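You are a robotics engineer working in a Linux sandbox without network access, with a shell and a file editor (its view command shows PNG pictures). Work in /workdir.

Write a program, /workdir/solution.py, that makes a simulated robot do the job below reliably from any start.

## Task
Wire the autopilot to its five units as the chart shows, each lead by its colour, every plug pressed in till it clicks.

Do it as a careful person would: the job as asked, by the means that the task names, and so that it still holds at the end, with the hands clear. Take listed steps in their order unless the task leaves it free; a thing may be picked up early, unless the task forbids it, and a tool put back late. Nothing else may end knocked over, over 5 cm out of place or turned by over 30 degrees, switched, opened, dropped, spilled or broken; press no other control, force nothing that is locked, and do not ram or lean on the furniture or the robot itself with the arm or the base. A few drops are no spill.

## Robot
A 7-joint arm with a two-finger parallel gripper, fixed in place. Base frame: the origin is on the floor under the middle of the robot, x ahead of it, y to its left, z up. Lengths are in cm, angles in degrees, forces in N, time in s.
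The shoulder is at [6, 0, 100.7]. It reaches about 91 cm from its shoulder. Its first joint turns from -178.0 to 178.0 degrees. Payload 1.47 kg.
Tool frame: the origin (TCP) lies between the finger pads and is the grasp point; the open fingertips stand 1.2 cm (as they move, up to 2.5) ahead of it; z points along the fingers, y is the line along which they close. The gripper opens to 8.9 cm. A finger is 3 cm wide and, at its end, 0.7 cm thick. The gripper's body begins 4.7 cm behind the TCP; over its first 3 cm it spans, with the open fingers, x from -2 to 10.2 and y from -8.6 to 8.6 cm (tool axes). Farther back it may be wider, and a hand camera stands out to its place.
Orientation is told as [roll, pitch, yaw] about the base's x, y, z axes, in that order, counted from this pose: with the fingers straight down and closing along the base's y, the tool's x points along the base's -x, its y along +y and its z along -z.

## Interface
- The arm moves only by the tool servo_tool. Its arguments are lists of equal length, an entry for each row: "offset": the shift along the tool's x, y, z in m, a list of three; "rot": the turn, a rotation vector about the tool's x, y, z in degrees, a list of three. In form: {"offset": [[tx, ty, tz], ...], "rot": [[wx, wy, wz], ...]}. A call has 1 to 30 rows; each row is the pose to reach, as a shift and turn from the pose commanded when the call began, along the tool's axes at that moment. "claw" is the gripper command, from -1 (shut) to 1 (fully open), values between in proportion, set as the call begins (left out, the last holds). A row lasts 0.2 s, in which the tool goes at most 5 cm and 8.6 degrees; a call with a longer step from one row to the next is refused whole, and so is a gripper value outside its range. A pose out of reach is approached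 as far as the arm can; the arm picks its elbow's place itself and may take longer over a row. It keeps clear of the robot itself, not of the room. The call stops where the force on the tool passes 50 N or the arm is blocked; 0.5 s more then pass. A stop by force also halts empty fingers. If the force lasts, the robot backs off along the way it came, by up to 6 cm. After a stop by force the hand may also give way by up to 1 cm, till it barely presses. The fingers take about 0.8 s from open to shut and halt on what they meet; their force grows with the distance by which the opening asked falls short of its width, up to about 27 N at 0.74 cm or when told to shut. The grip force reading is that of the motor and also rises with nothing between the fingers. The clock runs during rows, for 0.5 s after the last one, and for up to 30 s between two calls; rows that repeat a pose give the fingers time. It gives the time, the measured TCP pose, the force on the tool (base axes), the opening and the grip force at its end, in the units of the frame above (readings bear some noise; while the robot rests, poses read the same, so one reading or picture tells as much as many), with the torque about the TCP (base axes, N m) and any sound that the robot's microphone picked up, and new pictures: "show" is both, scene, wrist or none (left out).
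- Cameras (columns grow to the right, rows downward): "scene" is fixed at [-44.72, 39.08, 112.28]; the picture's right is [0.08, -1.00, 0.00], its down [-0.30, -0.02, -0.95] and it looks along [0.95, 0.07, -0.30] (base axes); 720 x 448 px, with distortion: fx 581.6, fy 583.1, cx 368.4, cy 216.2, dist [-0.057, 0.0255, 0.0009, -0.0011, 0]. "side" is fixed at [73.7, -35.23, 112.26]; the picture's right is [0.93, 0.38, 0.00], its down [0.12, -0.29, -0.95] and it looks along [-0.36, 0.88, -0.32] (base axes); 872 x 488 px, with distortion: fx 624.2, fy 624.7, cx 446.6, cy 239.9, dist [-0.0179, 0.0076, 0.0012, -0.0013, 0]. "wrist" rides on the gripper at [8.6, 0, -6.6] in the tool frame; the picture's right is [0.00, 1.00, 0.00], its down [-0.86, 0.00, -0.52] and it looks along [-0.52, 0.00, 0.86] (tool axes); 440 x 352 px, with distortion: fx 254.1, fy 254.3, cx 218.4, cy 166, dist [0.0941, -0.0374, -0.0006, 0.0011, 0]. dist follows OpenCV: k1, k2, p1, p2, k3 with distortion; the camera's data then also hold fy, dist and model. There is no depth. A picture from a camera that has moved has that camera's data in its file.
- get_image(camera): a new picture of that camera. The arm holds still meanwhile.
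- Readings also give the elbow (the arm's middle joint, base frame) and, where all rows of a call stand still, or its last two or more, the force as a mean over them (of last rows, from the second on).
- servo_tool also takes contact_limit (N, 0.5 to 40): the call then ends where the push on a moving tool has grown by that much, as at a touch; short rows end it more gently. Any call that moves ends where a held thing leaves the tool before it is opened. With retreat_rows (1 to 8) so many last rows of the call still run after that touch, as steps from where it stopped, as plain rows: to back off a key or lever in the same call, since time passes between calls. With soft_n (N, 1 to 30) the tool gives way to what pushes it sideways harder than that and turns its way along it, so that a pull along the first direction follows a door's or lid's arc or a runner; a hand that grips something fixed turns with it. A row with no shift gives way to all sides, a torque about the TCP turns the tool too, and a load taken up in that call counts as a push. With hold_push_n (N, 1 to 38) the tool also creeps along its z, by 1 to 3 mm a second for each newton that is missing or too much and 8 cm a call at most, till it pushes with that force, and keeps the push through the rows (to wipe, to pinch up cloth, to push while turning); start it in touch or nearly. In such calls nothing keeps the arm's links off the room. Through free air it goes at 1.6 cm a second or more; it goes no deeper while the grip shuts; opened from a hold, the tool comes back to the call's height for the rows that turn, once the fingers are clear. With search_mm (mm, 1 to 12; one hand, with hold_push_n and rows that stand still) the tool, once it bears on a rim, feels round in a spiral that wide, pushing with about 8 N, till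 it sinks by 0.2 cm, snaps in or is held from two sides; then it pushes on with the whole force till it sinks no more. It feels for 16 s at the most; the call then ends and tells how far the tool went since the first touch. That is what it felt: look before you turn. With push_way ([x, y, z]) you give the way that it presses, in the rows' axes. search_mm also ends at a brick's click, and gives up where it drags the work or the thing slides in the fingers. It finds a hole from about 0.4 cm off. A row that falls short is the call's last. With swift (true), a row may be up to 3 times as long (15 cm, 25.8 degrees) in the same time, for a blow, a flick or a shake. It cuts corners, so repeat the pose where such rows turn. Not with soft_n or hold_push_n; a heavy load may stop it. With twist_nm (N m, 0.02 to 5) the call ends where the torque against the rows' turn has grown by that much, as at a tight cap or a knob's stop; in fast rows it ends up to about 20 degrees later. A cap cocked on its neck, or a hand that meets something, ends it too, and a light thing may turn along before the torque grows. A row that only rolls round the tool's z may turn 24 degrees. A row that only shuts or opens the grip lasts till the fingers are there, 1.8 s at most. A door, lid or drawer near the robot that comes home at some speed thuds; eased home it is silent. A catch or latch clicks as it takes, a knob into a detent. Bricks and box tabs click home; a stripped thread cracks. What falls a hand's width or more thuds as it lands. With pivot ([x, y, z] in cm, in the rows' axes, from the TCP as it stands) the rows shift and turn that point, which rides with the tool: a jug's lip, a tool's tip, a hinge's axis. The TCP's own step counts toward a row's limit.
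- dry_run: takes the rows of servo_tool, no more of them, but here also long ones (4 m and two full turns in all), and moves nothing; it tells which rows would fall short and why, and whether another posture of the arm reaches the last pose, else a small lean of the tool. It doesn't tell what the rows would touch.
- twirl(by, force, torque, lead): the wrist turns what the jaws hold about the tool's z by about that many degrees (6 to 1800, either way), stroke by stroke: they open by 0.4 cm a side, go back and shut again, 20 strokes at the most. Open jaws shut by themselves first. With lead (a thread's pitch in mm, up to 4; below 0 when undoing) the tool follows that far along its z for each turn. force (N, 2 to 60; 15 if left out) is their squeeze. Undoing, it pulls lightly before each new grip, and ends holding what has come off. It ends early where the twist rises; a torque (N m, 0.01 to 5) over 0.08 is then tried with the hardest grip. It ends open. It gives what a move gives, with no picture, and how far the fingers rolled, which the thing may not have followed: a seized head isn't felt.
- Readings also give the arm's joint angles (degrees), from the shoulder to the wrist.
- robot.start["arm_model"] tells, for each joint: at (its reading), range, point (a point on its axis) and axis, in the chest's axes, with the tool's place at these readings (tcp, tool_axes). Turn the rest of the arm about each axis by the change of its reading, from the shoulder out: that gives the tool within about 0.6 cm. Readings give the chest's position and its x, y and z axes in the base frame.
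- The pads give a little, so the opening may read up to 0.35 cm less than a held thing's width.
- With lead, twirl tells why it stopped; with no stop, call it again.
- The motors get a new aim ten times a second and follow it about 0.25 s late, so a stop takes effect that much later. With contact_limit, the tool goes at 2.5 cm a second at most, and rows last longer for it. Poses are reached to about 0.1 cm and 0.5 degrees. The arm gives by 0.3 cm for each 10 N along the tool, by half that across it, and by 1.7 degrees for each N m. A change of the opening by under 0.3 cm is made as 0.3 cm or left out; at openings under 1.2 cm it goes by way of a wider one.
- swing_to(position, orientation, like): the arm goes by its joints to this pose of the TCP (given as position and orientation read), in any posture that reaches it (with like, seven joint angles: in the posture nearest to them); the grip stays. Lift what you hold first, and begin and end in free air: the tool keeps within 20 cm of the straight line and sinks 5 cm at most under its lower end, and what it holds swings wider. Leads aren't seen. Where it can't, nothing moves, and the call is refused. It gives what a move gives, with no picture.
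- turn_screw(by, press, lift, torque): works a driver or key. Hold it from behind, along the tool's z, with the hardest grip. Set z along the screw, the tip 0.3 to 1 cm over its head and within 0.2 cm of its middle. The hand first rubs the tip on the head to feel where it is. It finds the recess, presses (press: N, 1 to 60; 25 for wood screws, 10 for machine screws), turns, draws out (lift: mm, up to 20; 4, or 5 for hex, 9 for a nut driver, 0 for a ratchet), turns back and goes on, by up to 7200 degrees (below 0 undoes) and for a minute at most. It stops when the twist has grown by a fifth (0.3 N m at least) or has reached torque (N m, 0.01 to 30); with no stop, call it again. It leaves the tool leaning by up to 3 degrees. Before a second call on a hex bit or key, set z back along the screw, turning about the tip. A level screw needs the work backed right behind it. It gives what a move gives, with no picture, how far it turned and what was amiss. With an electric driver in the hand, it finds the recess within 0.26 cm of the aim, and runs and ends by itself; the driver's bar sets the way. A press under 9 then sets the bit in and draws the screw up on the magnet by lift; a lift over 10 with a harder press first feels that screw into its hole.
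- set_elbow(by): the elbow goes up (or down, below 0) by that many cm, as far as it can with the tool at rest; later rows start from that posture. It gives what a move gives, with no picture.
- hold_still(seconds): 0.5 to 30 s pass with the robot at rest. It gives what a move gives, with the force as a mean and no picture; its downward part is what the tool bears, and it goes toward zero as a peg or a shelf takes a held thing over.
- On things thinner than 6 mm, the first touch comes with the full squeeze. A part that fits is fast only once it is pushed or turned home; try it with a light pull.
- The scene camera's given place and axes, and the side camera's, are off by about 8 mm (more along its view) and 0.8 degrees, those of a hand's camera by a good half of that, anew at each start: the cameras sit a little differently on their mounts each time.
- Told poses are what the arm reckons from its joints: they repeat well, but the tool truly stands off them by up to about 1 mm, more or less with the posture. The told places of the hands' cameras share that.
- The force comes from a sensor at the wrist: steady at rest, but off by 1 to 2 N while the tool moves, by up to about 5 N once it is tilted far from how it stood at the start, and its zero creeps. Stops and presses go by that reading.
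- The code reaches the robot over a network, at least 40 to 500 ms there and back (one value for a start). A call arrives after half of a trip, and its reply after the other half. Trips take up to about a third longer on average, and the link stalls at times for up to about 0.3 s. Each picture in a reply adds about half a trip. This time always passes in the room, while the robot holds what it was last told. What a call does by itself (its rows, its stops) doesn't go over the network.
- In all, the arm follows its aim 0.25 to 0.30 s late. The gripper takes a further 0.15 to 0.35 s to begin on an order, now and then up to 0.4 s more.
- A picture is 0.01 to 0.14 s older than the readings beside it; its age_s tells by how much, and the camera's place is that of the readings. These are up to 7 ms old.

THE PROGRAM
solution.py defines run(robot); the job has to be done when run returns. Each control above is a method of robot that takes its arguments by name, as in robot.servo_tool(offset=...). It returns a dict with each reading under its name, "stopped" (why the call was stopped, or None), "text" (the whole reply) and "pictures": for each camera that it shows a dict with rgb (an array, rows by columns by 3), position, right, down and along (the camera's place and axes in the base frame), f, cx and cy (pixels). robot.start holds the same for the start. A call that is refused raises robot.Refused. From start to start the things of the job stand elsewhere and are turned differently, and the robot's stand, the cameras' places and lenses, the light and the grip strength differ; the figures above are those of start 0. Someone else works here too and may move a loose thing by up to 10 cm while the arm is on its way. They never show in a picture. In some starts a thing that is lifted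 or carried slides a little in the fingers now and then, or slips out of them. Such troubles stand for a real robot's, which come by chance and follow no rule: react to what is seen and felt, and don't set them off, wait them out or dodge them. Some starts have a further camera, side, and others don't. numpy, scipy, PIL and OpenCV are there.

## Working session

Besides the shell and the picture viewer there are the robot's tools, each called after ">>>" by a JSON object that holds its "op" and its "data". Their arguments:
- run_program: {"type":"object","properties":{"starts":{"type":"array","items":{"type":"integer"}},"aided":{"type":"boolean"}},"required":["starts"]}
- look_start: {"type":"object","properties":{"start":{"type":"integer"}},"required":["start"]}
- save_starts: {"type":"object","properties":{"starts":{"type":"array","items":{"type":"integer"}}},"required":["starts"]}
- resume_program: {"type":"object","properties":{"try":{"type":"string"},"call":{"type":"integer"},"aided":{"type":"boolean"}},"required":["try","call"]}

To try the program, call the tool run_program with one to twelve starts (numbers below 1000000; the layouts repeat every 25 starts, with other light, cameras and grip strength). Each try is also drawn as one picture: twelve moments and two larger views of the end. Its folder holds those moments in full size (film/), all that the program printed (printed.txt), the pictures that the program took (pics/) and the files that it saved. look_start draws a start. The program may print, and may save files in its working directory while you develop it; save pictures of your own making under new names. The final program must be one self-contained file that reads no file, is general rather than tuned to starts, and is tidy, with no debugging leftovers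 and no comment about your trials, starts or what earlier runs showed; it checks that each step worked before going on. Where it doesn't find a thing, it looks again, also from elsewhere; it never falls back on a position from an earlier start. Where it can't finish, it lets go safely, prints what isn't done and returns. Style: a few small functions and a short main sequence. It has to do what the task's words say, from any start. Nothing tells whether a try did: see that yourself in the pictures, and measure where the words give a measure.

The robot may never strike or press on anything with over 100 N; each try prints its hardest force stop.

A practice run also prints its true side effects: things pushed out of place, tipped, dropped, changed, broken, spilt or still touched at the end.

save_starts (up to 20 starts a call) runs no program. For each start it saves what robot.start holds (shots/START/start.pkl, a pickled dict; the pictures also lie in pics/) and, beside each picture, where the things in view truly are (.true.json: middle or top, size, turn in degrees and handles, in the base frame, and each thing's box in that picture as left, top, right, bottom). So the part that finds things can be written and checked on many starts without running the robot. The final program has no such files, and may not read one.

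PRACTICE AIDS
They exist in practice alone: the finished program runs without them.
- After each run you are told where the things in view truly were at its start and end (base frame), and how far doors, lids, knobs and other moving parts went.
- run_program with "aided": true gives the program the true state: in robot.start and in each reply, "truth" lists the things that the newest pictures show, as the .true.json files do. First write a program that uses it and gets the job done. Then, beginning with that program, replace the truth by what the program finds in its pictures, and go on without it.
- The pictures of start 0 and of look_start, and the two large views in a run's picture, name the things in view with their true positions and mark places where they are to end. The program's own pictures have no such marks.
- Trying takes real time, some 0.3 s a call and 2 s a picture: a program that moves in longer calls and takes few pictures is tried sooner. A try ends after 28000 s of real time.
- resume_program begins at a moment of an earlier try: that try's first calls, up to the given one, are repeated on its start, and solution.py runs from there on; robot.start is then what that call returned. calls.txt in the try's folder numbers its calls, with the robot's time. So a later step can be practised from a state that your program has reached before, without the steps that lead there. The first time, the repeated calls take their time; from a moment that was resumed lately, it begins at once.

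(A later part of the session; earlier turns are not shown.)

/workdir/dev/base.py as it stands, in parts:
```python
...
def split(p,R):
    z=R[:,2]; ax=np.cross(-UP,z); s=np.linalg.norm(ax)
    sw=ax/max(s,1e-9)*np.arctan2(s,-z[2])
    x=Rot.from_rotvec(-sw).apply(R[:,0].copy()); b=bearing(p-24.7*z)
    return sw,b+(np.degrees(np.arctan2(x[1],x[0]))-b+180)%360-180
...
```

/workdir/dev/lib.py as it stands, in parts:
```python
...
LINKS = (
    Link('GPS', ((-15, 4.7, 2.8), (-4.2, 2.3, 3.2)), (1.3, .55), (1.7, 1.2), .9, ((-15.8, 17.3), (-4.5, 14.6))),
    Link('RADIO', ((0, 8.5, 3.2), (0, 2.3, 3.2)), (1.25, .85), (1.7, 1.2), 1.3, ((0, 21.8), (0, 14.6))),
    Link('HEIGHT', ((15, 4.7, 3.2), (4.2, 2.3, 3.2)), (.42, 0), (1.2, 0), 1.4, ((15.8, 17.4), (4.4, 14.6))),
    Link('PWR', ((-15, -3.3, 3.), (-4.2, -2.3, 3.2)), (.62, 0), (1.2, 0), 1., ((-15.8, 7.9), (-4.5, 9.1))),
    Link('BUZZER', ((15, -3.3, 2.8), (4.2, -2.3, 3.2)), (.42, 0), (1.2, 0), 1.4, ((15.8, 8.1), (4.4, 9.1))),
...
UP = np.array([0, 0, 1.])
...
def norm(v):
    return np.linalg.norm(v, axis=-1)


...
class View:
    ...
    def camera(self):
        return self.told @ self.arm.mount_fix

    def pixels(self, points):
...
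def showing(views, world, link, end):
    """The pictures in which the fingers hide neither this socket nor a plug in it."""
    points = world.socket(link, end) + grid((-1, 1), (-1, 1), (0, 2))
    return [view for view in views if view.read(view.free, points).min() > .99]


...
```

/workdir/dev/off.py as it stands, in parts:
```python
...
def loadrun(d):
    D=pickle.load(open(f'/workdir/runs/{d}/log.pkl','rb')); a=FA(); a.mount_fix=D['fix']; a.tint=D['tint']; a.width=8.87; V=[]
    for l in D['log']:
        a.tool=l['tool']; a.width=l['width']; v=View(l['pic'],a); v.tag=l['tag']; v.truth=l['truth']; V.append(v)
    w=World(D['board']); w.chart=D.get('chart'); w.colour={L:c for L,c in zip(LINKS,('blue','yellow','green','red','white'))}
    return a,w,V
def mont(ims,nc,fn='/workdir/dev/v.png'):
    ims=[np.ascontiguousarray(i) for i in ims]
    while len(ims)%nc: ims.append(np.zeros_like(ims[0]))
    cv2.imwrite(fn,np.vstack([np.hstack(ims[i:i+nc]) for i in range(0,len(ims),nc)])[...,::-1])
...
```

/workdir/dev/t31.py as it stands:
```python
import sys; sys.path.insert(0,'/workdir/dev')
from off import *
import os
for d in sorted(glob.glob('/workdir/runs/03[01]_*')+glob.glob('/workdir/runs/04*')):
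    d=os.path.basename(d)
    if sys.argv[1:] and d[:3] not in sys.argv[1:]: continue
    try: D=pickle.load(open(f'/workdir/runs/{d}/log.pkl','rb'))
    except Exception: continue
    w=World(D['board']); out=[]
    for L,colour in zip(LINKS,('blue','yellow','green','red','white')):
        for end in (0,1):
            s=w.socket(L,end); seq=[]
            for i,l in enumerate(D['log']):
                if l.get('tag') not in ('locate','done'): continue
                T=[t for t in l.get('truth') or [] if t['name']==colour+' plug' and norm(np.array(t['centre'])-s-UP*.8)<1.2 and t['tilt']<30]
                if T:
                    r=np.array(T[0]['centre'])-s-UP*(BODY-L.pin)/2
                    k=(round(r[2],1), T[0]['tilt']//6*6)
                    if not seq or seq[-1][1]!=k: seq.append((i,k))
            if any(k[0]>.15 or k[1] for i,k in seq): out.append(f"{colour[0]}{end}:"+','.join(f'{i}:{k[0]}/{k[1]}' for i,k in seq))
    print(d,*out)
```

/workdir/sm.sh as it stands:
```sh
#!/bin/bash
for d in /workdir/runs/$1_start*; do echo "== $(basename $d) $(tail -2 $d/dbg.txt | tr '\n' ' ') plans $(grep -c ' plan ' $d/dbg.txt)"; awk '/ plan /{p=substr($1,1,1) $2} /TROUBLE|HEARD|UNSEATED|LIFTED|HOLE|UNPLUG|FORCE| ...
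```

>>> {"op": "run_program", "data": {"starts": [229,246,241,272,250,252,255,258,268,269,267,273], "aided": true}}

```text
start 229: the program ran to its end; ended at 1960 s after 1157 calls; force stops 0; side effects: none; picture: runs/048_start229/film.png
truly, at the start (base frame, cm): red lead middle [14.3, 49.3, 73.3]; red plug middle [19.4, 41.9, 73.6], turned -132.0 degrees; red plug middle [22.3, 45.2, 73.6], turned -132.0 degrees; blue lead middle [19.1, 58.6, 73.3]; blue plug middle [23.3, 50.7, 73.6], turned -138.0 degrees; blue plug middle [26.6, 53.6, 73.6], turned -138.0 degrees; yellow lead middle [31.8, 66.9, 73.3]; yellow plug middle [34.2, 58.0, 73.6], turned -151.0 degrees; yellow plug middle [38.0, 60.2, 73.6], turned -151.0 degrees; green lead middle [73.9, 16.2, 73.3]; green plug middle [64.7, 16.8, 73.6], turned 73.0 degrees; green plug middle [66.0, 21.0, 73.6], turned 73.0 degrees; white lead middle [65.4, 7.1, 73.3]; white plug middle [56.8, 10.4, 73.6], turned 55.0 degrees; white plug middle [59.3, 14.1, 73.6], turned 55.0 degrees; wiring chart middle [64.1, 39.0, 87.5], turned -48.0 degrees
truly, at the end (base frame, cm): red lead middle [32.1, 36.1, 81.0]; red plug middle [37.4, 32.0, 77.0], turned 148.0 degrees; red plug middle [29.1, 39.0, 76.8], turned -52.0 degrees; blue lead middle [35.0, 43.3, 81.6]; blue plug middle [40.4, 35.5, 77.3], turned 135.0 degrees; blue plug middle [34.7, 44.6, 76.7], turned 135.0 degrees; yellow lead middle [49.5, 35.3, 83.3]; yellow plug middle [48.0, 36.7, 76.9], turned 135.0 degrees; yellow plug middle [43.6, 32.3, 76.8], turned 135.0 degrees; green lead middle [52.9, 27.0, 81.3]; green plug middle [55.9, 23.4, 76.8], turned -175.0 degrees; green plug middle [46.6, 29.4, 76.8], turned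 68.0 degrees; white lead middle [48.9, 24.4, 81.5]; white plug middle [43.3, 26.1, 76.8], turned 173.0 degrees; white plug middle [50.3, 17.7, 76.4], turned 153.0 degrees; wiring chart middle [64.1, 39.0, 87.5], turned -48.0 degrees

start 246: the program ran to its end; ended at 1234 s after 701 calls; force stops 0; side effects: none; picture: runs/048_start246/film.png
truly, at the start (base frame, cm): red lead middle [15.1, 41.5, 73.3]; red plug middle [20.8, 34.5, 73.6], turned -127.0 degrees; red plug middle [23.4, 38.0, 73.6], turned -127.0 degrees; blue lead middle [20.6, 50.1, 73.3]; blue plug middle [25.2, 42.4, 73.6], turned -135.0 degrees; blue plug middle [28.3, 45.5, 73.6], turned -135.0 degrees; yellow lead middle [37.7, 56.3, 73.3]; yellow plug middle [42.6, 48.5, 73.6], turned -133.0 degrees; yellow plug middle [45.7, 51.7, 73.6], turned -133.0 degrees; green lead middle [73.0, 0.8, 73.3]; green plug middle [64.8, 5.0, 73.6], turned 49.0 degrees; green plug middle [67.7, 8.4, 73.6], turned 49.0 degrees; white lead middle [67.7, -2.8, 73.3]; white plug middle [59.0, 0.0, 73.6], turned 58.0 degrees; white plug middle [61.3, 3.8, 73.6], turned 58.0 degrees; wiring chart middle [67.5, 29.5, 87.5], turned -46.0 degrees
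truly, at the end (base frame, cm): red lead middle [34.7, 31.9, 81.3]; red plug middle [37.4, 25.0, 77.0], turned 161.0 degrees; red plug middle [29.1, 31.9, 76.8], turned 73.0 degrees; blue lead middle [38.3, 33.1, 78.1]; blue plug middle [40.6, 28.2, 77.1], turned 135.0 degrees; blue plug middle [34.7, 37.5, 76.7], turned 134.0 degrees; yellow lead middle [48.8, 28.4, 84.0]; yellow plug middle [48.0, 29.6, 76.9], turned 135.0 degrees; yellow plug middle [43.6, 25.2, 76.9], turned 135.0 degrees; green lead middle [52.6, 21.7, 82.4]; green plug middle [46.6, 22.3, 76.8], turned -128.0 degrees; green plug middle [55.9, 16.3, 76.8], turned 168.0 degrees; white lead middle [50.4, 16.3, 81.3]; white plug middle [43.3, 19.0, 76.8], turned -172.0 degrees; white plug middle [50.3, 10.7, 76.4], turned 153.0 degrees; wiring chart middle [67.5, 29.5, 87.5], turned -46.0 degrees

start 241: the program ran to its end; ended at 1366 s after 730 calls; force stops 0; side effects: none; picture: runs/048_start241/film.png
truly, at the start (base frame, cm): red lead middle [20.6, 45.8, 73.3]; red plug middle [24.3, 37.6, 73.6], turned -142.0 degrees; red plug middle [27.8, 40.3, 73.6], turned -142.0 degrees; blue lead middle [26.1, 51.8, 73.3]; blue plug middle [30.9, 44.2, 73.6], turned -133.0 degrees; blue plug middle [33.9, 47.4, 73.6], turned -133.0 degrees; yellow lead middle [42.4, 55.1, 73.3]; yellow plug middle [48.1, 47.9, 73.6], turned -127.0 degrees; yellow plug middle [50.8, 51.4, 73.6], turned -127.0 degrees; green lead middle [79.7, 6.3, 73.3]; green plug middle [70.7, 8.2, 73.6], turned 65.0 degrees; green plug middle [72.6, 12.1, 73.6], turned 65.0 degrees; white lead middle [70.1, -4.2, 73.3]; white plug middle [62.4, 0.8, 73.6], turned 44.0 degrees; white plug middle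 [65.6, 3.8, 73.6], turned 44.0 degrees; wiring chart middle [73.1, 38.5, 87.5], turned -44.0 degrees
truly, at the end (base frame, cm): red lead middle [43.1, 29.6, 80.2]; red plug middle [44.5, 25.0, 77.0], turned -172.0 degrees; red plug middle [36.1, 31.9, 76.8], turned 76.0 degrees; blue lead middle [48.0, 34.1, 80.9]; blue plug middle [47.7, 28.2, 77.1], turned 134.0 degrees; blue plug middle [41.8, 37.6, 76.7], turned 135.0 degrees; yellow lead middle [56.4, 27.6, 81.9]; yellow plug middle [55.0, 29.6, 76.9], turned 135.0 degrees; yellow plug middle [50.7, 25.2, 76.9], turned -44.0 degrees; green lead middle [59.9, 21.0, 78.5]; green plug middle [53.7, 22.3, 76.8], turned -67.0 degrees; green plug middle [63.0, 16.3, 76.8], turned 112.0 degrees; white lead middle [56.1, 17.3, 81.4]; white plug middle [50.4, 19.0, 76.8], turned -176.0 degrees; white plug middle [57.3, 10.7, 76.4], turned 151.0 degrees; wiring chart middle [73.1, 38.5, 87.5], turned -44.0 degrees

start 272: the program ran to its end; ended at 1212 s after 706 calls; force stops 0; side effects: none; picture: runs/048_start272/film.png
truly, at the start (base frame, cm): red lead middle [24.8, 45.2, 73.3]; red plug middle [29.7, 37.6, 73.6], turned -133.0 degrees; red plug middle [32.7, 40.8, 73.6], turned -133.0 degrees; blue lead middle [29.9, 52.8, 73.3]; blue plug middle [35.9, 46.1, 73.6], turned -124.0 degrees; blue plug middle [38.3, 49.7, 73.6], turned -124.0 degrees; yellow lead middle [37.1, 64.1, 73.3]; yellow plug middle [40.9, 55.8, 73.6], turned -141.0 degrees; yellow plug middle [44.3, 58.5, 73.6], turned -141.0 degrees; green lead middle [82.4, 5.9, 73.3]; green plug middle [74.1, 9.9, 73.6], turned 50.0 degrees; green plug middle [76.9, 13.3, 73.6], turned 50.0 degrees; white lead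 middle [76.4, -0.6, 73.3]; white plug middle [68.7, 4.5, 73.6], turned 43.0 degrees; white plug middle [72.0, 7.5, 73.6], turned 43.0 degrees
truly, at the end (base frame, cm): red lead middle [46.1, 30.5, 79.5]; red plug middle [48.0, 28.4, 77.2], turned 128.0 degrees; red plug middle [39.7, 35.4, 76.8], turned 68.0 degrees; blue lead middle [51.4, 37.9, 81.9]; blue plug middle [51.3, 31.8, 77.1], turned 134.0 degrees; blue plug middle [45.3, 41.1, 76.7], turned 135.0 degrees; yellow lead middle [55.5, 34.9, 80.9]; yellow plug middle [58.6, 33.2, 76.9], turned 135.0 degrees; yellow plug middle [54.2, 28.8, 76.8], turned 135.0 degrees; green lead middle [60.2, 19.8, 82.6]; green plug middle [57.2, 25.8, 76.8], turned -82.0 degrees; green plug middle [66.5, 19.9, 76.8], turned 141.0 degrees; white lead middle [59.4, 18.3, 83.7]; white plug middle [53.9, 22.6, 76.8], turned -172.0 degrees; white plug middle [60.9, 14.2, 76.4], turned 155.0 degrees; wiring chart middle [62.2, 54.3, 87.5], turned -45.0 degrees

start 250: the program ran to its end; ended at 2565 s after 1154 calls; force stops 0; side effects: none; picture: runs/048_start250/film.png
truly, at the start (base frame, cm): red lead middle [13.0, 65.5, 73.3]; red plug middle [18.3, 58.3, 73.6], turned -130.0 degrees; red plug middle [21.1, 61.6, 73.6], turned -130.0 degrees; blue lead middle [20.2, 69.3, 73.3]; blue plug middle [26.1, 62.6, 73.6], turned -124.0 degrees; blue plug middle [28.6, 66.2, 73.6], turned -124.0 degrees; yellow lead middle [23.9, 76.6, 73.3]; yellow plug middle [31.8, 72.0, 73.6], turned -106.0 degrees; yellow plug middle [33.0, 76.2, 73.6], turned -106.0 degrees; green lead middle [73.1, 28.7, 73.3]; green plug middle [65.1, 33.1, 73.6], turned 47.0 degrees; green plug middle [68.0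, 36.4, 73.6], turned 47.0 degrees; white lead middle [65.2, 20.8, 73.3]; white plug middle [56.6, 24.0, 73.6], turned 56.0 degrees; white plug middle [59.1, 27.7, 73.6], turned 56.0 degrees
truly, at the end (base frame, cm): red lead middle [35.9, 51.8, 81.4]; red plug middle [37.4, 46.2, 77.0], turned 158.0 degrees; red plug middle [29.1, 53.1, 76.8], turned 87.0 degrees; blue lead middle [38.5, 54.0, 84.7]; blue plug middle [34.7, 58.8, 76.7], turned -44.0 degrees; blue plug middle [40.7, 49.4, 77.0], turned 135.0 degrees; yellow lead middle [48.1, 45.9, 79.1]; yellow plug middle [48.0, 50.9, 76.8], turned -45.0 degrees; yellow plug middle [43.6, 46.5, 76.9], turned 135.0 degrees; green lead middle [50.2, 42.4, 79.8]; green plug middle [55.9, 37.5, 76.8], turned 162.0 degrees; green plug middle [46.6, 43.5, 76.8], turned -50.0 degrees; white lead middle [47.4, 38.6, 79.0]; white plug middle [43.3, 40.2, 76.8], turned 173.0 degrees; white plug middle [50.3, 31.9, 76.4], turned -162.0 degrees; wiring chart middle [64.9, 59.4, 87.5], turned -40.0 degrees

start 252: the program ran to its end; ended at 1213 s after 679 calls; force stops 0; side effects: none; picture: runs/048_start252/film.png
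truly, at the start (base frame, cm): red lead middle [5.8, 50.9, 73.3]; red plug middle [10.1, 43.0, 73.6], turned -138.0 degrees; red plug middle [13.4, 45.9, 73.6], turned -138.0 degrees; blue lead middle [14.5, 56.6, 73.3]; blue plug middle [19.1, 48.8, 73.6], turned -135.0 degrees; blue plug middle [22.2, 52.0, 73.6], turned -135.0 degrees; yellow lead middle [20.0, 68.4, 73.3]; yellow plug middle [24.1, 60.2, 73.6], turned -139.0 degrees; yellow plug middle [27.5, 63.1, 73.6], turned -139.0 degrees; green lead middle [67.1, 14.0, 73.3]; green plug middle [60.1, 20.1, 73.6], turned 35.0 degrees; green plug middle [63.7, 22.6, 73.6], turned 35.0 degrees; white lead middle [65.0, 5.6, 73.3]; white plug middle [56.3, 8.5, 73.6], turned 58.0 degrees; white plug middle [58.6, 12.3, 73.6], turned 58.0 degrees; wiring chart middle [52.6, 50.9, 87.5], turned -50.0 degrees
truly, at the end (base frame, cm): red lead middle [28.4, 38.2, 81.9]; red plug middle [30.3, 32.0, 77.0], turned 173.0 degrees; red plug middle [22.0, 39.0, 76.8], turned 75.0 degrees; blue lead middle [31.9, 40.4, 83.6]; blue plug middle [33.6, 35.3, 77.1], turned 135.0 degrees; blue plug middle [27.6, 44.6, 76.7], turned 134.0 degrees; yellow lead middle [37.9, 37.9, 83.9]; yellow plug middle [36.6, 32.3, 76.9], turned 136.0 degrees; yellow plug middle [40.9, 36.7, 76.9], turned 135.0 degrees; green lead middle [45.3, 29.8, 81.9]; green plug middle [39.5, 29.3, 76.8], turned -128.0 degrees; green plug middle [48.9, 23.4, 76.8], turned 179.0 degrees; white lead middle [41.9, 24.5, 81.2]; white plug middle [36.3, 26.1, 76.8], turned 95.0 degrees; white plug middle [43.2, 17.8, 76.4], turned 162.0 degrees; wiring chart middle [52.6, 50.9, 87.5], turned -50.0 degrees

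start 255: the program ran to its end; ended at 1459 s after 791 calls; force stops 0; side effects: none; picture: runs/048_start255/film.png
truly, at the start (base frame, cm): red lead middle [7.5, 42.0, 73.3]; red plug middle [11.9, 34.2, 73.6], turned -137.0 degrees; red plug middle [15.1, 37.2, 73.6], turned -137.0 degrees; blue lead middle [9.3, 53.1, 73.3]; blue plug middle [13.1, 45.0, 73.6], turned -140.0 degrees; blue plug middle [16.5, 47.8, 73.6], turned -140.0 degrees; yellow lead middle [18.5, 51.7, 73.3]; yellow plug middle [18.8, 42.4, 73.6], turned -150.0 degrees; yellow plug middle [22.6, 44.5, 73.6], turned -150.0 degrees; green lead middle [68.6, 12.9, 73.3]; green plug middle [59.5, 14.1, 73.6], turned 69.0 degrees; green plug middle [61.1, 18.2, 73.6], turned 69.0 degrees; white lead middle [60.7, 0.4, 73.3]; white plug middle [52.5, 4.7, 73.6], turned 49.0 degrees; white plug middle [55.5, 8.0, 73.6], turned 49.0 degrees; wiring chart middle [54.9, 40.4, 87.5], turned -46.0 degrees
truly, at the end (base frame, cm): red lead middle [28.4, 26.9, 79.5]; red plug middle [30.4, 24.9, 77.4], turned 147.0 degrees; red plug middle [22.0, 31.9, 76.8], turned 27.0 degrees; blue lead middle [31.0, 32.6, 78.1]; blue plug middle [33.6, 28.2, 77.1], turned 135.0 degrees; blue plug middle [27.7, 37.5, 76.7], turned 135.0 degrees; yellow lead middle [41.9, 24.7, 78.8]; yellow plug middle [40.9, 29.6, 76.9], turned 135.0 degrees; yellow plug middle [36.6, 25.2, 76.9], turned 135.0 degrees; green lead middle [45.1, 22.5, 80.8]; green plug middle [48.9, 16.3, 76.8], turned -177.0 degrees; green plug middle [39.5, 22.3, 76.8], turned 53.0 degrees; white lead middle [40.5, 17.4, 79.0]; white plug middle [36.3, 19.0, 76.8], turned -158.0 degrees; white plug middle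 [43.2, 10.7, 76.4], turned -179.0 degrees; wiring chart middle [54.9, 40.4, 87.5], turned -46.0 degrees

start 258: the program ran to its end; ended at 1291 s after 706 calls; force stops 0; side effects: none; picture: runs/048_start258/film.png
truly, at the start (base frame, cm): red lead middle [12.7, 57.2, 73.3]; red plug middle [14.9, 48.5, 73.6], turned -153.0 degrees; red plug middle [18.8, 50.5, 73.6], turned -153.0 degrees; blue lead middle [16.3, 61.7, 73.3]; blue plug middle [21.0, 54.0, 73.6], turned -134.0 degrees; blue plug middle [24.0, 57.2, 73.6], turned -134.0 degrees; yellow lead middle [25.5, 71.1, 73.3]; yellow plug middle [29.1, 62.7, 73.6], turned -143.0 degrees; yellow plug middle [32.6, 65.4, 73.6], turned -143.0 degrees; green lead middle [65.4, 12.5, 73.3]; green plug middle [59.4, 19.6, 73.6], turned 26.0 degrees; green plug middle [63.4, 21.5, 73.6], turned 26.0 degrees; white lead middle [64.6, 7.8, 73.4]; white plug middle [55.6, 10.7, 73.6], turned 60.0 degrees; white plug middle [58.3, 14.4, 73.6], turned 58.0 degrees; wiring chart middle [55.5, 49.7, 87.5], turned -48.0 degrees
truly, at the end (base frame, cm): red lead middle [32.4, 40.1, 80.3]; red plug middle [33.9, 35.6, 77.0], turned -158.0 degrees; red plug middle [25.5, 42.5, 76.8], turned 60.0 degrees; blue lead middle [36.9, 44.4, 83.5]; blue plug middle [37.1, 38.8, 77.1], turned 134.0 degrees; blue plug middle [31.2, 48.1, 76.7], turned 135.0 degrees; yellow lead middle [41.0, 42.3, 81.7]; yellow plug middle [40.1, 35.8, 76.9], turned 136.0 degrees; yellow plug middle [44.5, 40.2, 76.9], turned 135.0 degrees; green lead middle [49.2, 32.7, 81.8]; green plug middle [43.1, 32.9, 76.8], turned -152.0 degrees; green plug middle [52.4, 26.9, 76.8], turned -167.0 degrees; white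 lead middle [44.9, 28.2, 80.0]; white plug middle [39.8, 29.6, 76.8], turned 173.0 degrees; white plug middle [46.7, 21.3, 76.4], turned 170.0 degrees; wiring chart middle [55.5, 49.7, 87.5], turned -48.0 degrees

start 268: the program ran to its end; ended at 1841 s after 1070 calls; force stops 0; side effects: none; picture: runs/048_start268/film.png
truly, at the start (base frame, cm): red lead middle [14.8, 50.5, 73.3]; red plug middle [21.3, 44.3, 73.6], turned -120.0 degrees; red plug middle [23.5, 48.1, 73.6], turned -120.0 degrees; blue lead middle [24.3, 52.1, 73.3]; blue plug middle [29.6, 44.8, 73.6], turned -130.0 degrees; blue plug middle [32.4, 48.2, 73.6], turned -130.0 degrees; yellow lead middle [35.0, 64.6, 73.3]; yellow plug middle [35.4, 55.4, 73.6], turned -164.0 degrees; yellow plug middle [39.6, 56.6, 73.6], turned -164.0 degrees; green lead middle [73.8, 8.8, 73.3]; green plug middle [66.8, 14.7, 73.6], turned 36.0 degrees; green plug middle [70.4, 17.3, 73.6], turned 36.0 degrees; white lead middle [68.5, -3.9, 73.3]; white plug middle [62.8, 3.3, 73.6], turned 25.0 degrees; white plug middle [66.8, 5.1, 73.6], turned 25.0 degrees; wiring chart middle [64.9, 45.0, 87.5], turned -52.0 degrees
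truly, at the end (base frame, cm): red lead middle [35.5, 27.4, 80.2]; red plug middle [40.9, 28.5, 77.2], turned 112.0 degrees; red plug middle [32.6, 35.4, 76.8], turned 43.0 degrees; blue lead middle [42.0, 36.2, 78.2]; blue plug middle [44.3, 31.7, 77.1], turned 135.0 degrees; blue plug middle [38.2, 41.1, 76.7], turned 134.0 degrees; yellow lead middle [52.7, 30.4, 79.2]; yellow plug middle [51.5, 33.2, 76.9], turned 135.0 degrees; yellow plug middle [47.1, 28.8, 76.9], turned -44.0 degrees; green lead middle [56.4, 25.5, 82.4]; green plug middle [50.1, 25.8, 76.8], turned -167.0 degrees; green plug middle [59.5, 19.9, 76.8], turned 148.0 degrees; white lead middle [52.5, 20.9, 81.1]; white plug middle [46.9, 22.6, 76.8], turned -172.0 degrees; white plug middle [53.8, 14.2, 76.4], turned 150.0 degrees; wiring chart middle [64.9, 45.0, 87.5], turned -52.0 degrees
solution.py:1586: RuntimeWarning: invalid value encountered in arccos
  return f"true{plug[:3,:3].T @ (t['centre'] - m)} tilt {t['tilt']} vs {np.degrees(np.arccos(-plug[2,2])):.0f}"  #D

start 269: the program ran to its end; ended at 2009 s after 1151 calls; force stops 1, the hardest at 206 N; side effects: none; picture: runs/048_start269/film.png
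truly, at the start (base frame, cm): red lead middle [18.3, 54.1, 73.3]; red plug middle [23.7, 46.8, 73.6], turned -130.0 degrees; red plug middle [26.5, 50.2, 73.6], turned -130.0 degrees; blue lead middle [28.6, 55.9, 73.3]; blue plug middle [33.4, 48.3, 73.6], turned -133.0 degrees; blue plug middle [36.5, 51.5, 73.6], turned -133.0 degrees; yellow lead middle [38.3, 62.2, 73.3]; yellow plug middle [45.8, 56.8, 73.6], turned -112.0 degrees; yellow plug middle [47.4, 60.8, 73.6], turned -112.0 degrees; green lead middle [82.0, 14.1, 73.3]; green plug middle [72.8, 14.3, 73.6], turned 75.0 degrees; green plug middle [73.9, 18.5, 73.6], turned 75.0 degrees; white lead middle [76.1, 3.0, 73.3]; white plug middle [67.3, 5.6, 73.6], turned 60.0 degrees; white plug middle [69.5, 9.4, 73.6], turned 60.0 degrees
truly, at the end (base frame, cm): red lead middle [43.0, 37.1, 80.9]; red plug middle [44.5, 32.0, 77.0], turned 173.0 degrees; red plug middle [36.1, 39.0, 76.8], turned 58.0 degrees; blue lead middle [47.9, 41.3, 81.7]; blue plug middle [47.7, 35.3, 77.1], turned 135.0 degrees; blue plug middle [41.8, 44.6, 76.6], turned 135.0 degrees; yellow lead middle [55.5, 35.8, 84.3]; yellow plug middle [55.1, 36.7, 76.9], turned 135.0 degrees; yellow plug middle [50.7, 32.3, 76.9], turned 135.0 degrees; green lead middle [56.9, 26.5, 79.5]; green plug middle [63.0, 23.4, 76.9], turned -156.0 degrees; green plug middle [53.7, 29.3, 76.8], turned -143.0 degrees; white lead middle [55.1, 23.0, 82.0]; white plug middle [50.4, 26.1, 76.8], turned -39.0 degrees; white plug middle [57.3, 17.7, 76.4], turned -85.0 degrees; wiring chart middle [73.7, 42.6, 87.5], turned -51.0 degrees

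start 267: the program ran to its end; ended at 1172 s after 697 calls; force stops 0; side effects: none; picture: runs/048_start267/film.png
truly, at the start (base frame, cm): red lead middle [16.8, 48.1, 73.3]; red plug middle [22.1, 40.9, 73.6], turned -130.0 degrees; red plug middle [25.0, 44.2, 73.6], turned -130.0 degrees; blue lead middle [25.0, 52.7, 73.3]; blue plug middle [29.4, 44.9, 73.6], turned -136.0 degrees; blue plug middle [32.6, 47.9, 73.6], turned -136.0 degrees; yellow lead middle [27.8, 58.9, 73.3]; yellow plug middle [34.3, 52.4, 73.6], turned -123.0 degrees; yellow plug middle [36.4, 56.0, 73.6], turned -118.0 degrees; green lead middle [78.9, 12.2, 73.3]; green plug middle [69.7, 12.1, 73.6], turned 77.0 degrees; green plug middle [70.7, 16.4, 73.6], turned 77.0 degrees; white lead middle [66.0, 1.9, 73.3]; white plug middle [57.9, 6.4, 73.6], turned 47.0 degrees; white plug middle [60.9, 9.6, 73.6], turned 47.0 degrees; wiring chart middle [66.8, 39.0, 87.5], turned -42.0 degrees
truly, at the end (base frame, cm): red lead middle [38.4, 35.4, 81.3]; red plug middle [40.9, 28.5, 77.0], turned 159.0 degrees; red plug middle [32.6, 35.4, 76.8], turned 71.0 degrees; blue lead middle [40.8, 35.6, 78.1]; blue plug middle [44.2, 31.8, 77.1], turned 136.0 degrees; blue plug middle [38.2, 41.1, 76.7], turned 134.0 degrees; yellow lead middle [53.4, 31.7, 82.1]; yellow plug middle [51.6, 33.1, 76.9], turned 135.0 degrees; yellow plug middle [47.2, 28.8, 76.9], turned 135.0 degrees; green lead middle [56.4, 25.3, 79.0]; green plug middle [50.1, 25.8, 76.8], turned 8.0 degrees; green plug middle [59.5, 19.9, 76.8], turned 112.0 degrees; white lead middle [52.5, 20.8, 81.1]; white plug middle [46.9, 22.5, 76.8], turned -172.0 degrees; white plug middle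 [53.8, 14.2, 76.4], turned -176.0 degrees; wiring chart middle [66.8, 39.0, 87.5], turned -42.0 degrees

start 273: the program ran to its end; ended at 1136 s after 689 calls; force stops 0; side effects: none; picture: runs/048_start273/film.png
truly, at the start (base frame, cm): red lead middle [15.2, 34.8, 73.3]; red plug middle [21.0, 27.9, 73.6], turned -126.0 degrees; red plug middle [23.6, 31.4, 73.6], turned -126.0 degrees; blue lead middle [17.6, 44.1, 73.3]; blue plug middle [23.3, 37.2, 73.6], turned -126.0 degrees; blue plug middle [25.9, 40.7, 73.6], turned -126.0 degrees; yellow lead middle [39.8, 51.3, 73.3]; yellow plug middle [39.2, 42.2, 73.6], turned -170.0 degrees; yellow plug middle [43.5, 42.9, 73.6], turned -170.0 degrees; green lead middle [71.1, -1.2, 73.3]; green plug middle [61.9, -0.1, 73.6], turned 70.0 degrees; green plug middle [63.5, 4.0, 73.6], turned 70.0 degrees; white lead middle [64.4, -12.7, 73.3]; white plug middle [56.6, -7.9, 73.6], turned 45.0 degrees; white plug middle [59.7, -4.8, 73.6], turned 45.0 degrees; wiring chart middle [64.8, 26.3, 87.5], turned -39.0 degrees
truly, at the end (base frame, cm): red lead middle [33.9, 25.0, 82.3]; red plug middle [29.0, 24.8, 76.8], turned -151.0 degrees; red plug middle [37.4, 17.9, 77.0], turned -98.0 degrees; blue lead middle [41.1, 27.1, 80.0]; blue plug middle [40.7, 21.2, 77.1], turned 135.0 degrees; blue plug middle [34.7, 30.5, 76.7], turned 135.0 degrees; yellow lead middle [49.5, 20.7, 83.2]; yellow plug middle [48.0, 22.6, 76.9], turned 135.0 degrees; yellow plug middle [43.6, 18.1, 76.9], turned 135.0 degrees; green lead middle [52.9, 14.8, 82.1]; green plug middle [46.6, 15.2, 76.8], turned -130.0 degrees; green plug middle [55.9, 9.3, 76.8], turned 151.0 degrees; white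 lead middle [49.0, 10.2, 81.6]; white plug middle [43.3, 11.9, 76.8], turned -171.0 degrees; white plug middle [50.3, 3.6, 76.4], turned 136.0 degrees; wiring chart middle [64.8, 26.3, 87.5], turned -39.0 degrees
```

```bash
cd /workdir; ./sm.sh 048; grep -n "FORCE" -B8 -A6 runs/048_start269/dbg.txt | cut -c1-220; for s in 229 255 272 268; do echo $s; grep -i "lift" runs/048_start$s/dbg.txt; done; cd dev; python3 t31.py 048 | cut -c1-260
```

```text
== 048_start229 All five leads are wired. t 1959.5  plans 19
r0:grip missed the plug x2;r1:HEARD pop x1;r1:HEARD thud x1;r1:HOLE x1;r1:UNPLUG x1;r1:arm was stopped: the x1;r1:plug did not click x2;
== 048_start241 All five leads are wired. t 1365.7  plans 13
b1:plug is not where x1;g0:HOLE x1;
== 048_start246 All five leads are wired. t 1233.4  plans 11

== 048_start250 All five leads are wired. t 2564.1  plans 20
b0:HOLE x5;b0:is in the way x3;b0:jammed x1;b0:plug is out of x1;y0:HEARD pop x1;y0:plug did not click x1;y1:UNPLUG x1;y1:is in the way x3;
== 048_start252 All five leads are wired. t 1212.9  plans 11
w1:HOLE x1;y0:refused x1;
== 048_start255 All five leads are wired. t 1458.5  plans 15
g0:arm was stopped: the x1;w0:HOLE x1;y0:HEARD pop x1;y1:UNPLUG x1;y1:is in the way x1;y1:plug is out of x2;
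== 048_start258 All five leads are wired. t 1290.2  plans 11
b0:HOLE x1;
== 048_start267 All five leads are wired. t 1171.8  plans 11

== 048_start268 All five leads are wired. t 1841.2  plans 18
g0:HEARD thud x2;g0:arm was stopped: the x2;r0:HEARD pop x1;r0:plug did not click x1;r1:rise x4;w0:HEARD thud x1;w0:arm was stopped: the x1;w1:LIFTED x1;w1:UNPLUG x1;
== 048_start269 All five leads are wired. t 2008.5  plans 16
r0:HOLE x1;w0:is in the way x1;w1:FORCE x1;w1:HEARD pop x1;w1:UNSEATED w0 x1;w1:plug did not click x3;w1:refused x1;
== 048_start272 All five leads are wired. t 1212.3  plans 12

== 048_start273 All five leads are wired. t 1135.7  plans 11
b1:jammed x2;
109-   felt [ 0.07 -0.41]
110-   press 22 False [-0.09 -0.06 -0.39] -0.53
111-   felt [ 0.07 -0.41 -0.41 -0.41 -0.41 -0.37 -0.41 -0.02 -0.02 -0.05 -0.07 -0.07 -0.34 -0.36 -0.08 -0.09 -0.11 -0.1  -0.12 -0.13 -0.12 -0.15 -0.16]
112-   failed true[ 0.31  0.09 -0.07] tilt 17 vs 0
113-  TROUBLE the plug did not click t 1545.6
114-   put c58 g3 a45B b-1 w1.2 at[25  9] y57 dip7 roll-0 rest[26  3] y30
115-   wind 96.0 [96. -0.] 14.0
116-   refused [-38.  37.  75. 144.  48. -31. 130.] [  -3.   16.   22.  148.  -18.  -24. -152.]
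117:   FORCE  at 206 N (the 1568.0 [16. -2.  9.]
118-   HEARD pop 1568.0
119-  UNSEATED w0 3
120-white 0 plan c8 g3 a55B b-1 w1.2 at[14 -9] y-11 dip16 roll0 rest[31  6] y68 move none t 1599.9 n 112
121-   ready 0.94 0.98 [ 0.   -0.05 -0.13] true[-0.26 -0.01  0.04] tilt 72 vs 74
122-   blocked [ 0.03 -0.18 -0.86]
123-  TROUBLE something is in the way of the fingers t 1626.3
229
   lifts 10 b0 5/0.10/0.21 b1 6/0.12/0.16 g0 5/0.02/0.16 g1 7/0.08/0.21 r0 5/0.02/0.15 r1 7/0.04/0.19 w0 5/0.02/0.20 w1 8/-0.02/0.16 y0 4/0.06/0.19 y1 10/-0.02/0.12
255
   lifts 10 b0 5/0.04/0.27 b1 8/0.08/0.22 g0 5/-0.00/0.18 g1 8/-0.00/0.26 r0 5/-0.00/0.18 r1 7/-0.10/0.17 w0 5/-0.00/0.24 w1 8/-0.02/0.18 y0 6/0.10/0.17 y1 10/-0.10/0.14
272
   lifts 9 b0 5/-0.00/0.29 b1 7/-0.02/0.26 g0 4/-0.10/0.20 g1 7/-0.02/0.27 r0 5/-0.02/0.22 r1 6/0.02/0.19 w0 4/-0.02/0.27 w1 7/-0.04/0.20 y0 5/-0.00/0.22 y1 8/-0.02/0.14
268
  LIFTED 10 b0 5/0.08/0.23 b1 7/0.12/0.19 g0 5/0.02/0.16 g1 8/0.06/0.22 r0 5/0.20/0.15 r1 6/0.18/0.16 w0 5/-0.00/0.21 w1 8/0.02/0.15 y0 5/0.10/0.16 y1 10/-0.08/0.12
   lifts 10 b0 5/0.08/0.23 b1 8/0.12/0.19 g0 5/0.02/0.15 g1 7/0.06/0.21 r0 5/-0.00/0.14 r1 7/0.18/0.16 w0 5/-0.00/0.22 w1 7/-0.00/0.16 y0 5/0.08/0.16 y1 10/-0.06/0.12
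048_start229 b1:48:0.0/0,103:0.2/12
048_start241
048_start246
048_start250
048_start252
048_start255 r1:92:0.3/0
048_start258
048_start267
048_start268 r0:87:0.0/0,94:0.1/0,141:0.6/0,147:-0.1/0
048_start269
048_start272
048_start273
```

```bash
cd /workdir; grep -n "^red" -A9 runs/048_start255/dbg.txt | cut -c1-200; echo; grep -n "^red 1" -A9 runs/048_start272/dbg.txt | cut -c1-200; echo;  sed -n '/^red 1/,$p' runs/048_start268/dbg.txt | cut -c1-200 | head -70; cat dev/t31.py
```

```text
68:red 0 plan c9 g0 a14A b1 w1.2 at[-23  -4] y-2 dip-0 roll0 rest[-31   6] y-170 move none t 953.8 n 82
69-   ready 0.87 0.92 [-0.    0.04 -0.16] true[-0.07  0.09  0.18] tilt 90 vs 90
70-   grip 1.15 [-0.01 -0.    0.01] true[-0.07  0.08  0.18] tilt 91 vs 90
71-   then c8 g0 a14A b1 w1.2 at[-23  -4] y-2 dip-0 roll0 rest[-31   6] y-150
72-   hover 1.15 true[-0.03  0.08  0.2 ] tilt 2 vs 0
73-   felt [ 0.05 -0.18]
74-   press 22 True [ 0.01  0.02 -1.37] 0.6
75:red 1 plan c11 g0 a45B b-1 w1.2 at[-25   5] y168 dip20 roll-0 move none t 1063.0 n 89
76-   ready 0.97 0.99 [-0.    0.01  0.01] true[-0.   -0.11  0.02] tilt 70 vs 70
77-   grip 1.2 [-0.02 -0.04  0.01] true[-0.01  0.01 -0.04] tilt 71 vs 70
78-   then c9 g0 a45B b-1 w1.2 at[-25   5] y168 dip20 roll0
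79-   wind 131.0 [ 34. -20.] 13.0
80-   hover 1.2 true[ 0.03  0.   -0.05] tilt 1 vs 0
81-   felt [-0.16 -0.46]
82-   press 22 True [ 0.08 -0.09 -0.73] 0.03
83-white 0 plan c5 g0 a14A b-1 w1.2 at[25  3] y-175 dip-0 roll-0 rest[31  6] y-37 move none t 1164.2 n 96
84-   ready 0.89 0.93 [-0.    0.05 -0.  ] true[-0.07  0.03 -0.  ] tilt 90 vs 90

62:red 1 plan c5 g0 a45B b-1 w1.2 at[-29   6] y178 dip19 roll-0 move none t 870.2 n 80
63-   ready 0.97 1.0 [0.   0.   0.01] true[0.01 0.04 0.04] tilt 71 vs 71
64-   grip 1.12 [-0.01 -0.01  0.03] true[0.01 0.04 0.04] tilt 72 vs 71
65-   then c4 g0 a45B b-1 w1.2 at[-29   6] y179 dip19 roll-0
66-   wind 90.0 [ 42. -80.] 16.0
67-   hover 1.12 true[-0.16 -0.01 -0.11] tilt 1 vs 0
68-   felt [-0.21 -0.55]
69-   press 22 False [-0.06 -0.11 -0.41] -0.25
70-   press 25 False [-0.02  0.05 -0.34] -0.32
71-   press 28 True [ 0.    0.02 -0.25] -0.41

red 1 plan c6 g0 a43A b-1 w1.2 at[-25   5] y170 dip21 roll-0 move none t 1014.7 n 91
   ready 0.83 0.91 [-0.    0.   -0.06] true[-0.04 -0.04 -0.03] tilt 70 vs 69
   grip 1.21 [ 0.04 -0.01  0.  ] true[-0.04 -0.05 -0.03] tilt 70 vs 69
   then c6 g0 a43A b-1 w1.2 at[-25   5] y171 dip21 roll-0
   wind 106.0 [ 39. -65.] 14.0
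   hover 1.21 true[ 0.08 -0.01  0.04] tilt 1 vs 0
   felt [-0.07 -0.3 ]
   press 22 True [-0.01 -0.06 -0.78] 0.01
   rise stopped 15.0 9.0 stopped in row 2: the force on the tool changed by as much as was aske
   rise stopped 15.0 8.0 stopped in row 1: the force on the tool changed by as much as was aske
   rise stopped 15.0 11.0 stopped in row 3: the force on the tool changed by as much as was aske
   rise stopped 13.0 10.0 stopped in row 1: the force on the tool changed by as much as was aske
white 0 plan c5 g0 a14A b-1 w1.2 at[30  0] y160 dip0 roll-0 rest[31 -1] y7 move none t 1126.7 n 98
   ready 0.92 0.96 [ 0.   -0.01  0.1 ] true[-0.05  0.01 -0.04] tilt 90 vs 90
   grip 1.21 [-0.03 -0.01  0.01] true[-0.05 -0.09  0.01] tilt 90 vs 90
   then c5 g0 a14A b-1 w1.2 at[30  0] y160 dip-0 roll-0 rest[31 -1] y105
   HEARD thud 1152.6
  TROUBLE the arm was stopped: the held thing left the tool; the commanded pose is now the measured one t 1152.6
white 0 plan c9 g4 a14A b-1 w1.2 at[30 -1] y-176 dip0 roll-0 rest[25  9] y-176 move none t 1180.9 n 104
   ready 0.92 0.96 [0.   0.05 0.02] true[-0.05  0.01 -0.01] tilt 90 vs 90
   grip 1.17 [-0.   -0.02 -0.07] true[-0.05 -0.02 -0.01] tilt 90 vs 90
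   then c9 g4 a14A b-1 w1.2 at[30 -1] y-177 dip0 roll-0 rest[25  9] y76
   hover 1.17 true[-0.06  0.1  -0.04] tilt 1 vs 0
   felt [-0.12 -0.94]
   press 22 True [-0.04 -0.07 -0.72] 0.14
white 1 plan none move c2 g0 a-0B b1 w1.2 at[29 11] y24 dip0 roll0 rest[31  6] y30 t 1276.2 n 111
   ready 0.89 0.94 [-0.   -0.05 -0.18] true[-0.05 -0.01  0.23] tilt 90 vs 90
   grip 1.13 [-0.   -0.01  0.03] true[-0.05  0.01  0.23] tilt 90 vs 90
   put c2 g0 a-0B b1 w1.2 at[28 11] y24 dip0 roll0 rest[31  6] y30
   wind 26.0 [-26.  -0.] 18.0
white 1 plan c7 g1 a14A b1 w1.2 at[32  6] y4 dip0 roll0 move none t 1342.1 n 117
   ready 0.85 0.89 [-0.   -0.05 -0.04] true[-0.05  0.01  0.06] tilt 90 vs 90
   grip 1.13 [ 0.04 -0.02 -0.04] true[-0.05  0.07  0.13] tilt 90 vs 90
   then c7 g1 a14A b1 w1.2 at[32  6] y5 dip0 roll0
   wind 125.0 [-29. 125.] 18.0
   hover 1.13 true[0.03 0.01 0.16] tilt 3 vs 0
   felt [ 0.1  -0.74]
   press 22 True [-0.02 -0.11 -0.69] 0.13
  LIFTED 10 b0 5/0.08/0.23 b1 7/0.12/0.19 g0 5/0.02/0.16 g1 8/0.06/0.22 r0 5/0.20/0.15 r1 6/0.18/0.16 w0 5/-0.00/0.21 w1 8/0.02/0.15 y0 5/0.10/0.16 y1 10/-0.08/0.12
  UNPLUG red 0
red 0 plan c3 g0 a60B b1 w1.2 at[-15  -3] y0 dip90 roll0 move none t 1496.9 n 138
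   grip 1.21 [-0.02  0.01  0.01] true[-0.19  0.05  0.05] tilt 4 vs nan
   then c3 g0 a60B b1 w1.2 at[-15  -3] y0 dip90 roll0
   wind 85.0 [-60.  85.] 13.0
   HEARD pop 1530.1
   hover 1.13 true[-0.28 -0.   -0.03] tilt 7 vs 0
   felt [-0.4  -0.16 -0.13 -0.15 -0.15 -0.15 -0.18 -0.14 -0.15 -0.14 -0.17 -0.17 -0.17 -0.15 -0.15 -0.16 -0.17 -0.13 -0.14 -0.16]
   failed true[-0.35 -0.03 -0.  ] tilt 10 vs 0
  TROUBLE the plug did not click t 1641.8
   put none
red 0 plan c3 g0 a60B b-1 w1.2 at[-15  -3] y132 dip88 roll2 move none t 1680.9 n 145
   grip 1.17 [-0.03 -0.05 -0.01] true[-0.04 -0.05 -0.11] tilt 1 vs 2
   then c1 g0 a60B b-1 w1.2 at[-15  -3] y132 dip88 roll2
   wind 55.0 [24. 55.] 12.0
   hover 1.17 true[-0.05 -0.03 -0.01] tilt 0 vs 0
   felt [-0.12 -0.47]
   press 22 True [-0.07 -0.04 -0.63] -0.02
   lifts 10 b0 5/0.08/0.23 b1 8/0.12/0.19 g0 5/0.02/0.15 g1 7/0.06/0.21 r0 5/-0.00/0.14 r1 7/0.18/0.16 w0 5/-0.00/0.22 w1 7/-0.00/0.16 y0 5/0.08/0.16 y1 10/-0.06/0.12
All five leads are wired.
t 1841.2
import sys; sys.path.insert(0,'/workdir/dev')
from off import *
import os
for d in sorted(glob.glob('/workdir/runs/03[01]_*')+glob.glob('/workdir/runs/04*')):
    d=os.path.basename(d)
    if sys.argv[1:] and d[:3] not in sys.argv[1:]: continue
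    try: D=pickle.load(open(f'/workdir/runs/{d}/log.pkl','rb'))
    except Exception: continue
    w=World(D['board']); out=[]
    for L,colour in zip(LINKS,('blue','yellow','green','red','white')):
        for end in (0,1):
            s=w.socket(L,end); seq=[]
            for i,l in enumerate(D['log']):
                if l.get('tag') not in ('locate','done'): continue
                T=[t for t in l.get('truth') or [] if t['name']==colour+' plug' and norm(np.array(t['centre'])-s-UP*.8)<1.2 and t['tilt']<30]
                if T:
                    r=np.array(T[0]['centre'])-s-UP*(BODY-L.pin)/2
                    k=(round(r[2],1), T[0]['tilt']//6*6)
                    if not seq or seq[-1][1]!=k: seq.append((i,k))
            if any(k[0]>.15 or k[1] for i,k in seq): out.append(f"{colour[0]}{end}:"+','.join(f'{i}:{k[0]}/{k[1]}' for i,k in seq))
    print(d,*out)
```

```bash
cd /workdir; awk '$2>1540 && $2<1575' runs/048_start269/calls.txt | cut -c1-260; ls runs/048_start269 runs/048_start269/film | head -40; sed -n 85,116p runs/048_start269/dbg.txt | cut -c1-220
```

```text
873 1540.7 s servo_tool
874 1543.0 s servo_tool
875 1544.2 s hold_still
876 1544.4 s get_image
877 1545.6 s servo_tool
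878 1551.5 s swing_to
879 1556.1 s hold_still
880 1557.5 s swing_to
881 1558.5 s servo_tool
882 1566.2 s swing_to
883 1568.0 s swing_to
884 1571.1 s servo_tool
885 1573.6 s servo_tool
runs/048_start269:
calls.txt
dbg.txt
film
film.png
log.pkl
pics
printed.txt
solution.py

runs/048_start269/film:
00_0s.png
01_47s.png
02_119s.png
03_194s.png
04_312s.png
05_483s.png
06_677s.png
07_882s.png
08_1088s.png
09_1341s.png
10_1654s.png
11_2009s.png
  TROUBLE the plug did not click t 1119.5
   put c9 g0 a14A b1 w1.2 at[35  3] y-9 dip0 roll0 rest[25  9] y50
   wind 125.0 [124.   0.] 14.0
white 1 plan c42 g2 a14A b-1 w1.2 at[25  9] y52 dip0 roll-0 move none t 1174.8 n 96
   ready 0.78 0.83 [-0.   -0.07  0.08] true[-0.   -0.12 -0.08] tilt 83 vs 90
   grip 1.1 [ 0.05  0.01 -0.03] true[ 0.   -0.09 -0.11] tilt 84 vs 90
   then c41 g2 a14A b-1 w1.2 at[25  9] y52 dip0 roll-0
   wind 176.0 [ 0. 95.] 19.0
   hover 1.1 true[-0.04  0.02 -0.02] tilt 6 vs 0
   felt [-0.06 -0.1  -0.09 -0.07 -0.08 -0.09 -0.53]
   press 22 False [-0.07 -0.04 -0.29] -0.65
   felt [-0.06 -0.1  -0.09 -0.07 -0.08 -0.09 -0.53 -0.53 -0.53 -0.53 -0.09 -0.09 -0.12 -0.07 -0.07 -0.1  -0.09 -0.08 -0.58]
   press 22 False [-0.06  0.   -0.37] -0.53
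   felt [-0.06 -0.1  -0.09 -0.07 -0.08 -0.09 -0.53 -0.53 -0.53 -0.53 -0.09 -0.09 -0.12 -0.07 -0.07 -0.1  -0.09 -0.08 -0.58]
   failed true[ 0.07  0.06 -0.12] tilt 6 vs 3
  TROUBLE the plug did not click t 1326.0
   put c11 g2 a14A b-1 w1.2 at[25  9] y52 dip0 roll-0 rest[25  9] y50
   wind 105.0 [94.  0.] 14.0
white 1 plan c7 g3 a45B b-1 w1.2 at[25  9] y57 dip7 roll-0 move none t 1381.2 n 104
   ready 0.96 0.95 [-0.   -0.08 -0.  ] true[-0.16 -0.23 -0.04] tilt 81 vs 83
   grip 1.18 [-0.04  0.    0.  ] true[-0.16 -0.02  0.02] tilt 82 vs 83
   then c6 g3 a45B b-1 w1.2 at[25  9] y57 dip7 roll-0
   wind 115.0 [ 8. 95.] 15.0
   hover 1.18 true[-0.19  0.01  0.13] tilt 1 vs 0
   felt [ 0.07 -0.41]
   press 22 False [-0.09 -0.06 -0.39] -0.53
   felt [ 0.07 -0.41 -0.41 -0.41 -0.41 -0.37 -0.41 -0.02 -0.02 -0.05 -0.07 -0.07 -0.34 -0.36 -0.08 -0.09 -0.11 -0.1  -0.12 -0.13 -0.12 -0.15 -0.16]
   failed true[ 0.31  0.09 -0.07] tilt 17 vs 0
  TROUBLE the plug did not click t 1545.6
   put c58 g3 a45B b-1 w1.2 at[25  9] y57 dip7 roll-0 rest[26  3] y30
   wind 96.0 [96. -0.] 14.0
   refused [-38.  37.  75. 144.  48. -31. 130.] [  -3.   16.   22.  148.  -18.  -24. -152.]
```

```bash
cd /workdir/dev; cat > t52.py <<'EOF'
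from off import *
import sys
ims=[]
for arg in sys.argv[1:]:
    d,li,end=arg.split(':'); L=LINKS[int(li)]; end=int(end)
    a,w,V=loadrun(d); vs=[v for v in V if v.tag=='inspect'][-10:]
    home=w.home(L,end); near=[v for v in showing(vs,w,L,end) if norm(v.camera[:3,3]-home[:3,3])<36]
    row=[]
    for v in near[:8]:
        u=v.pixels(home[:3,3]+UP).astype(int); h=27
        im=cv2.resize(np.pad(v.rgb,((h,h),(h,h),(0,0)))[u[1]:u[1]+2*h,u[0]:u[0]+2*h],None,fx=4,fy=4,interpolation=cv2.INTER_CUBIC)
        p=(v.pixels(home[:3,3])-u+h+.5)*4; cv2.circle(im,tuple(p.astype(int)),1,(0,255,255),-1)
        row.append(im)
    while len(row)<8: row.append(np.zeros_like(row[0]))
    ims+=row
mont(ims,8)
EOF
python3 t52.py 048_start255:3:1 048_start272:3:1 048_start268:3:1 048_start229:0:1 048_start267:3:1
```

```text
(no output)
```

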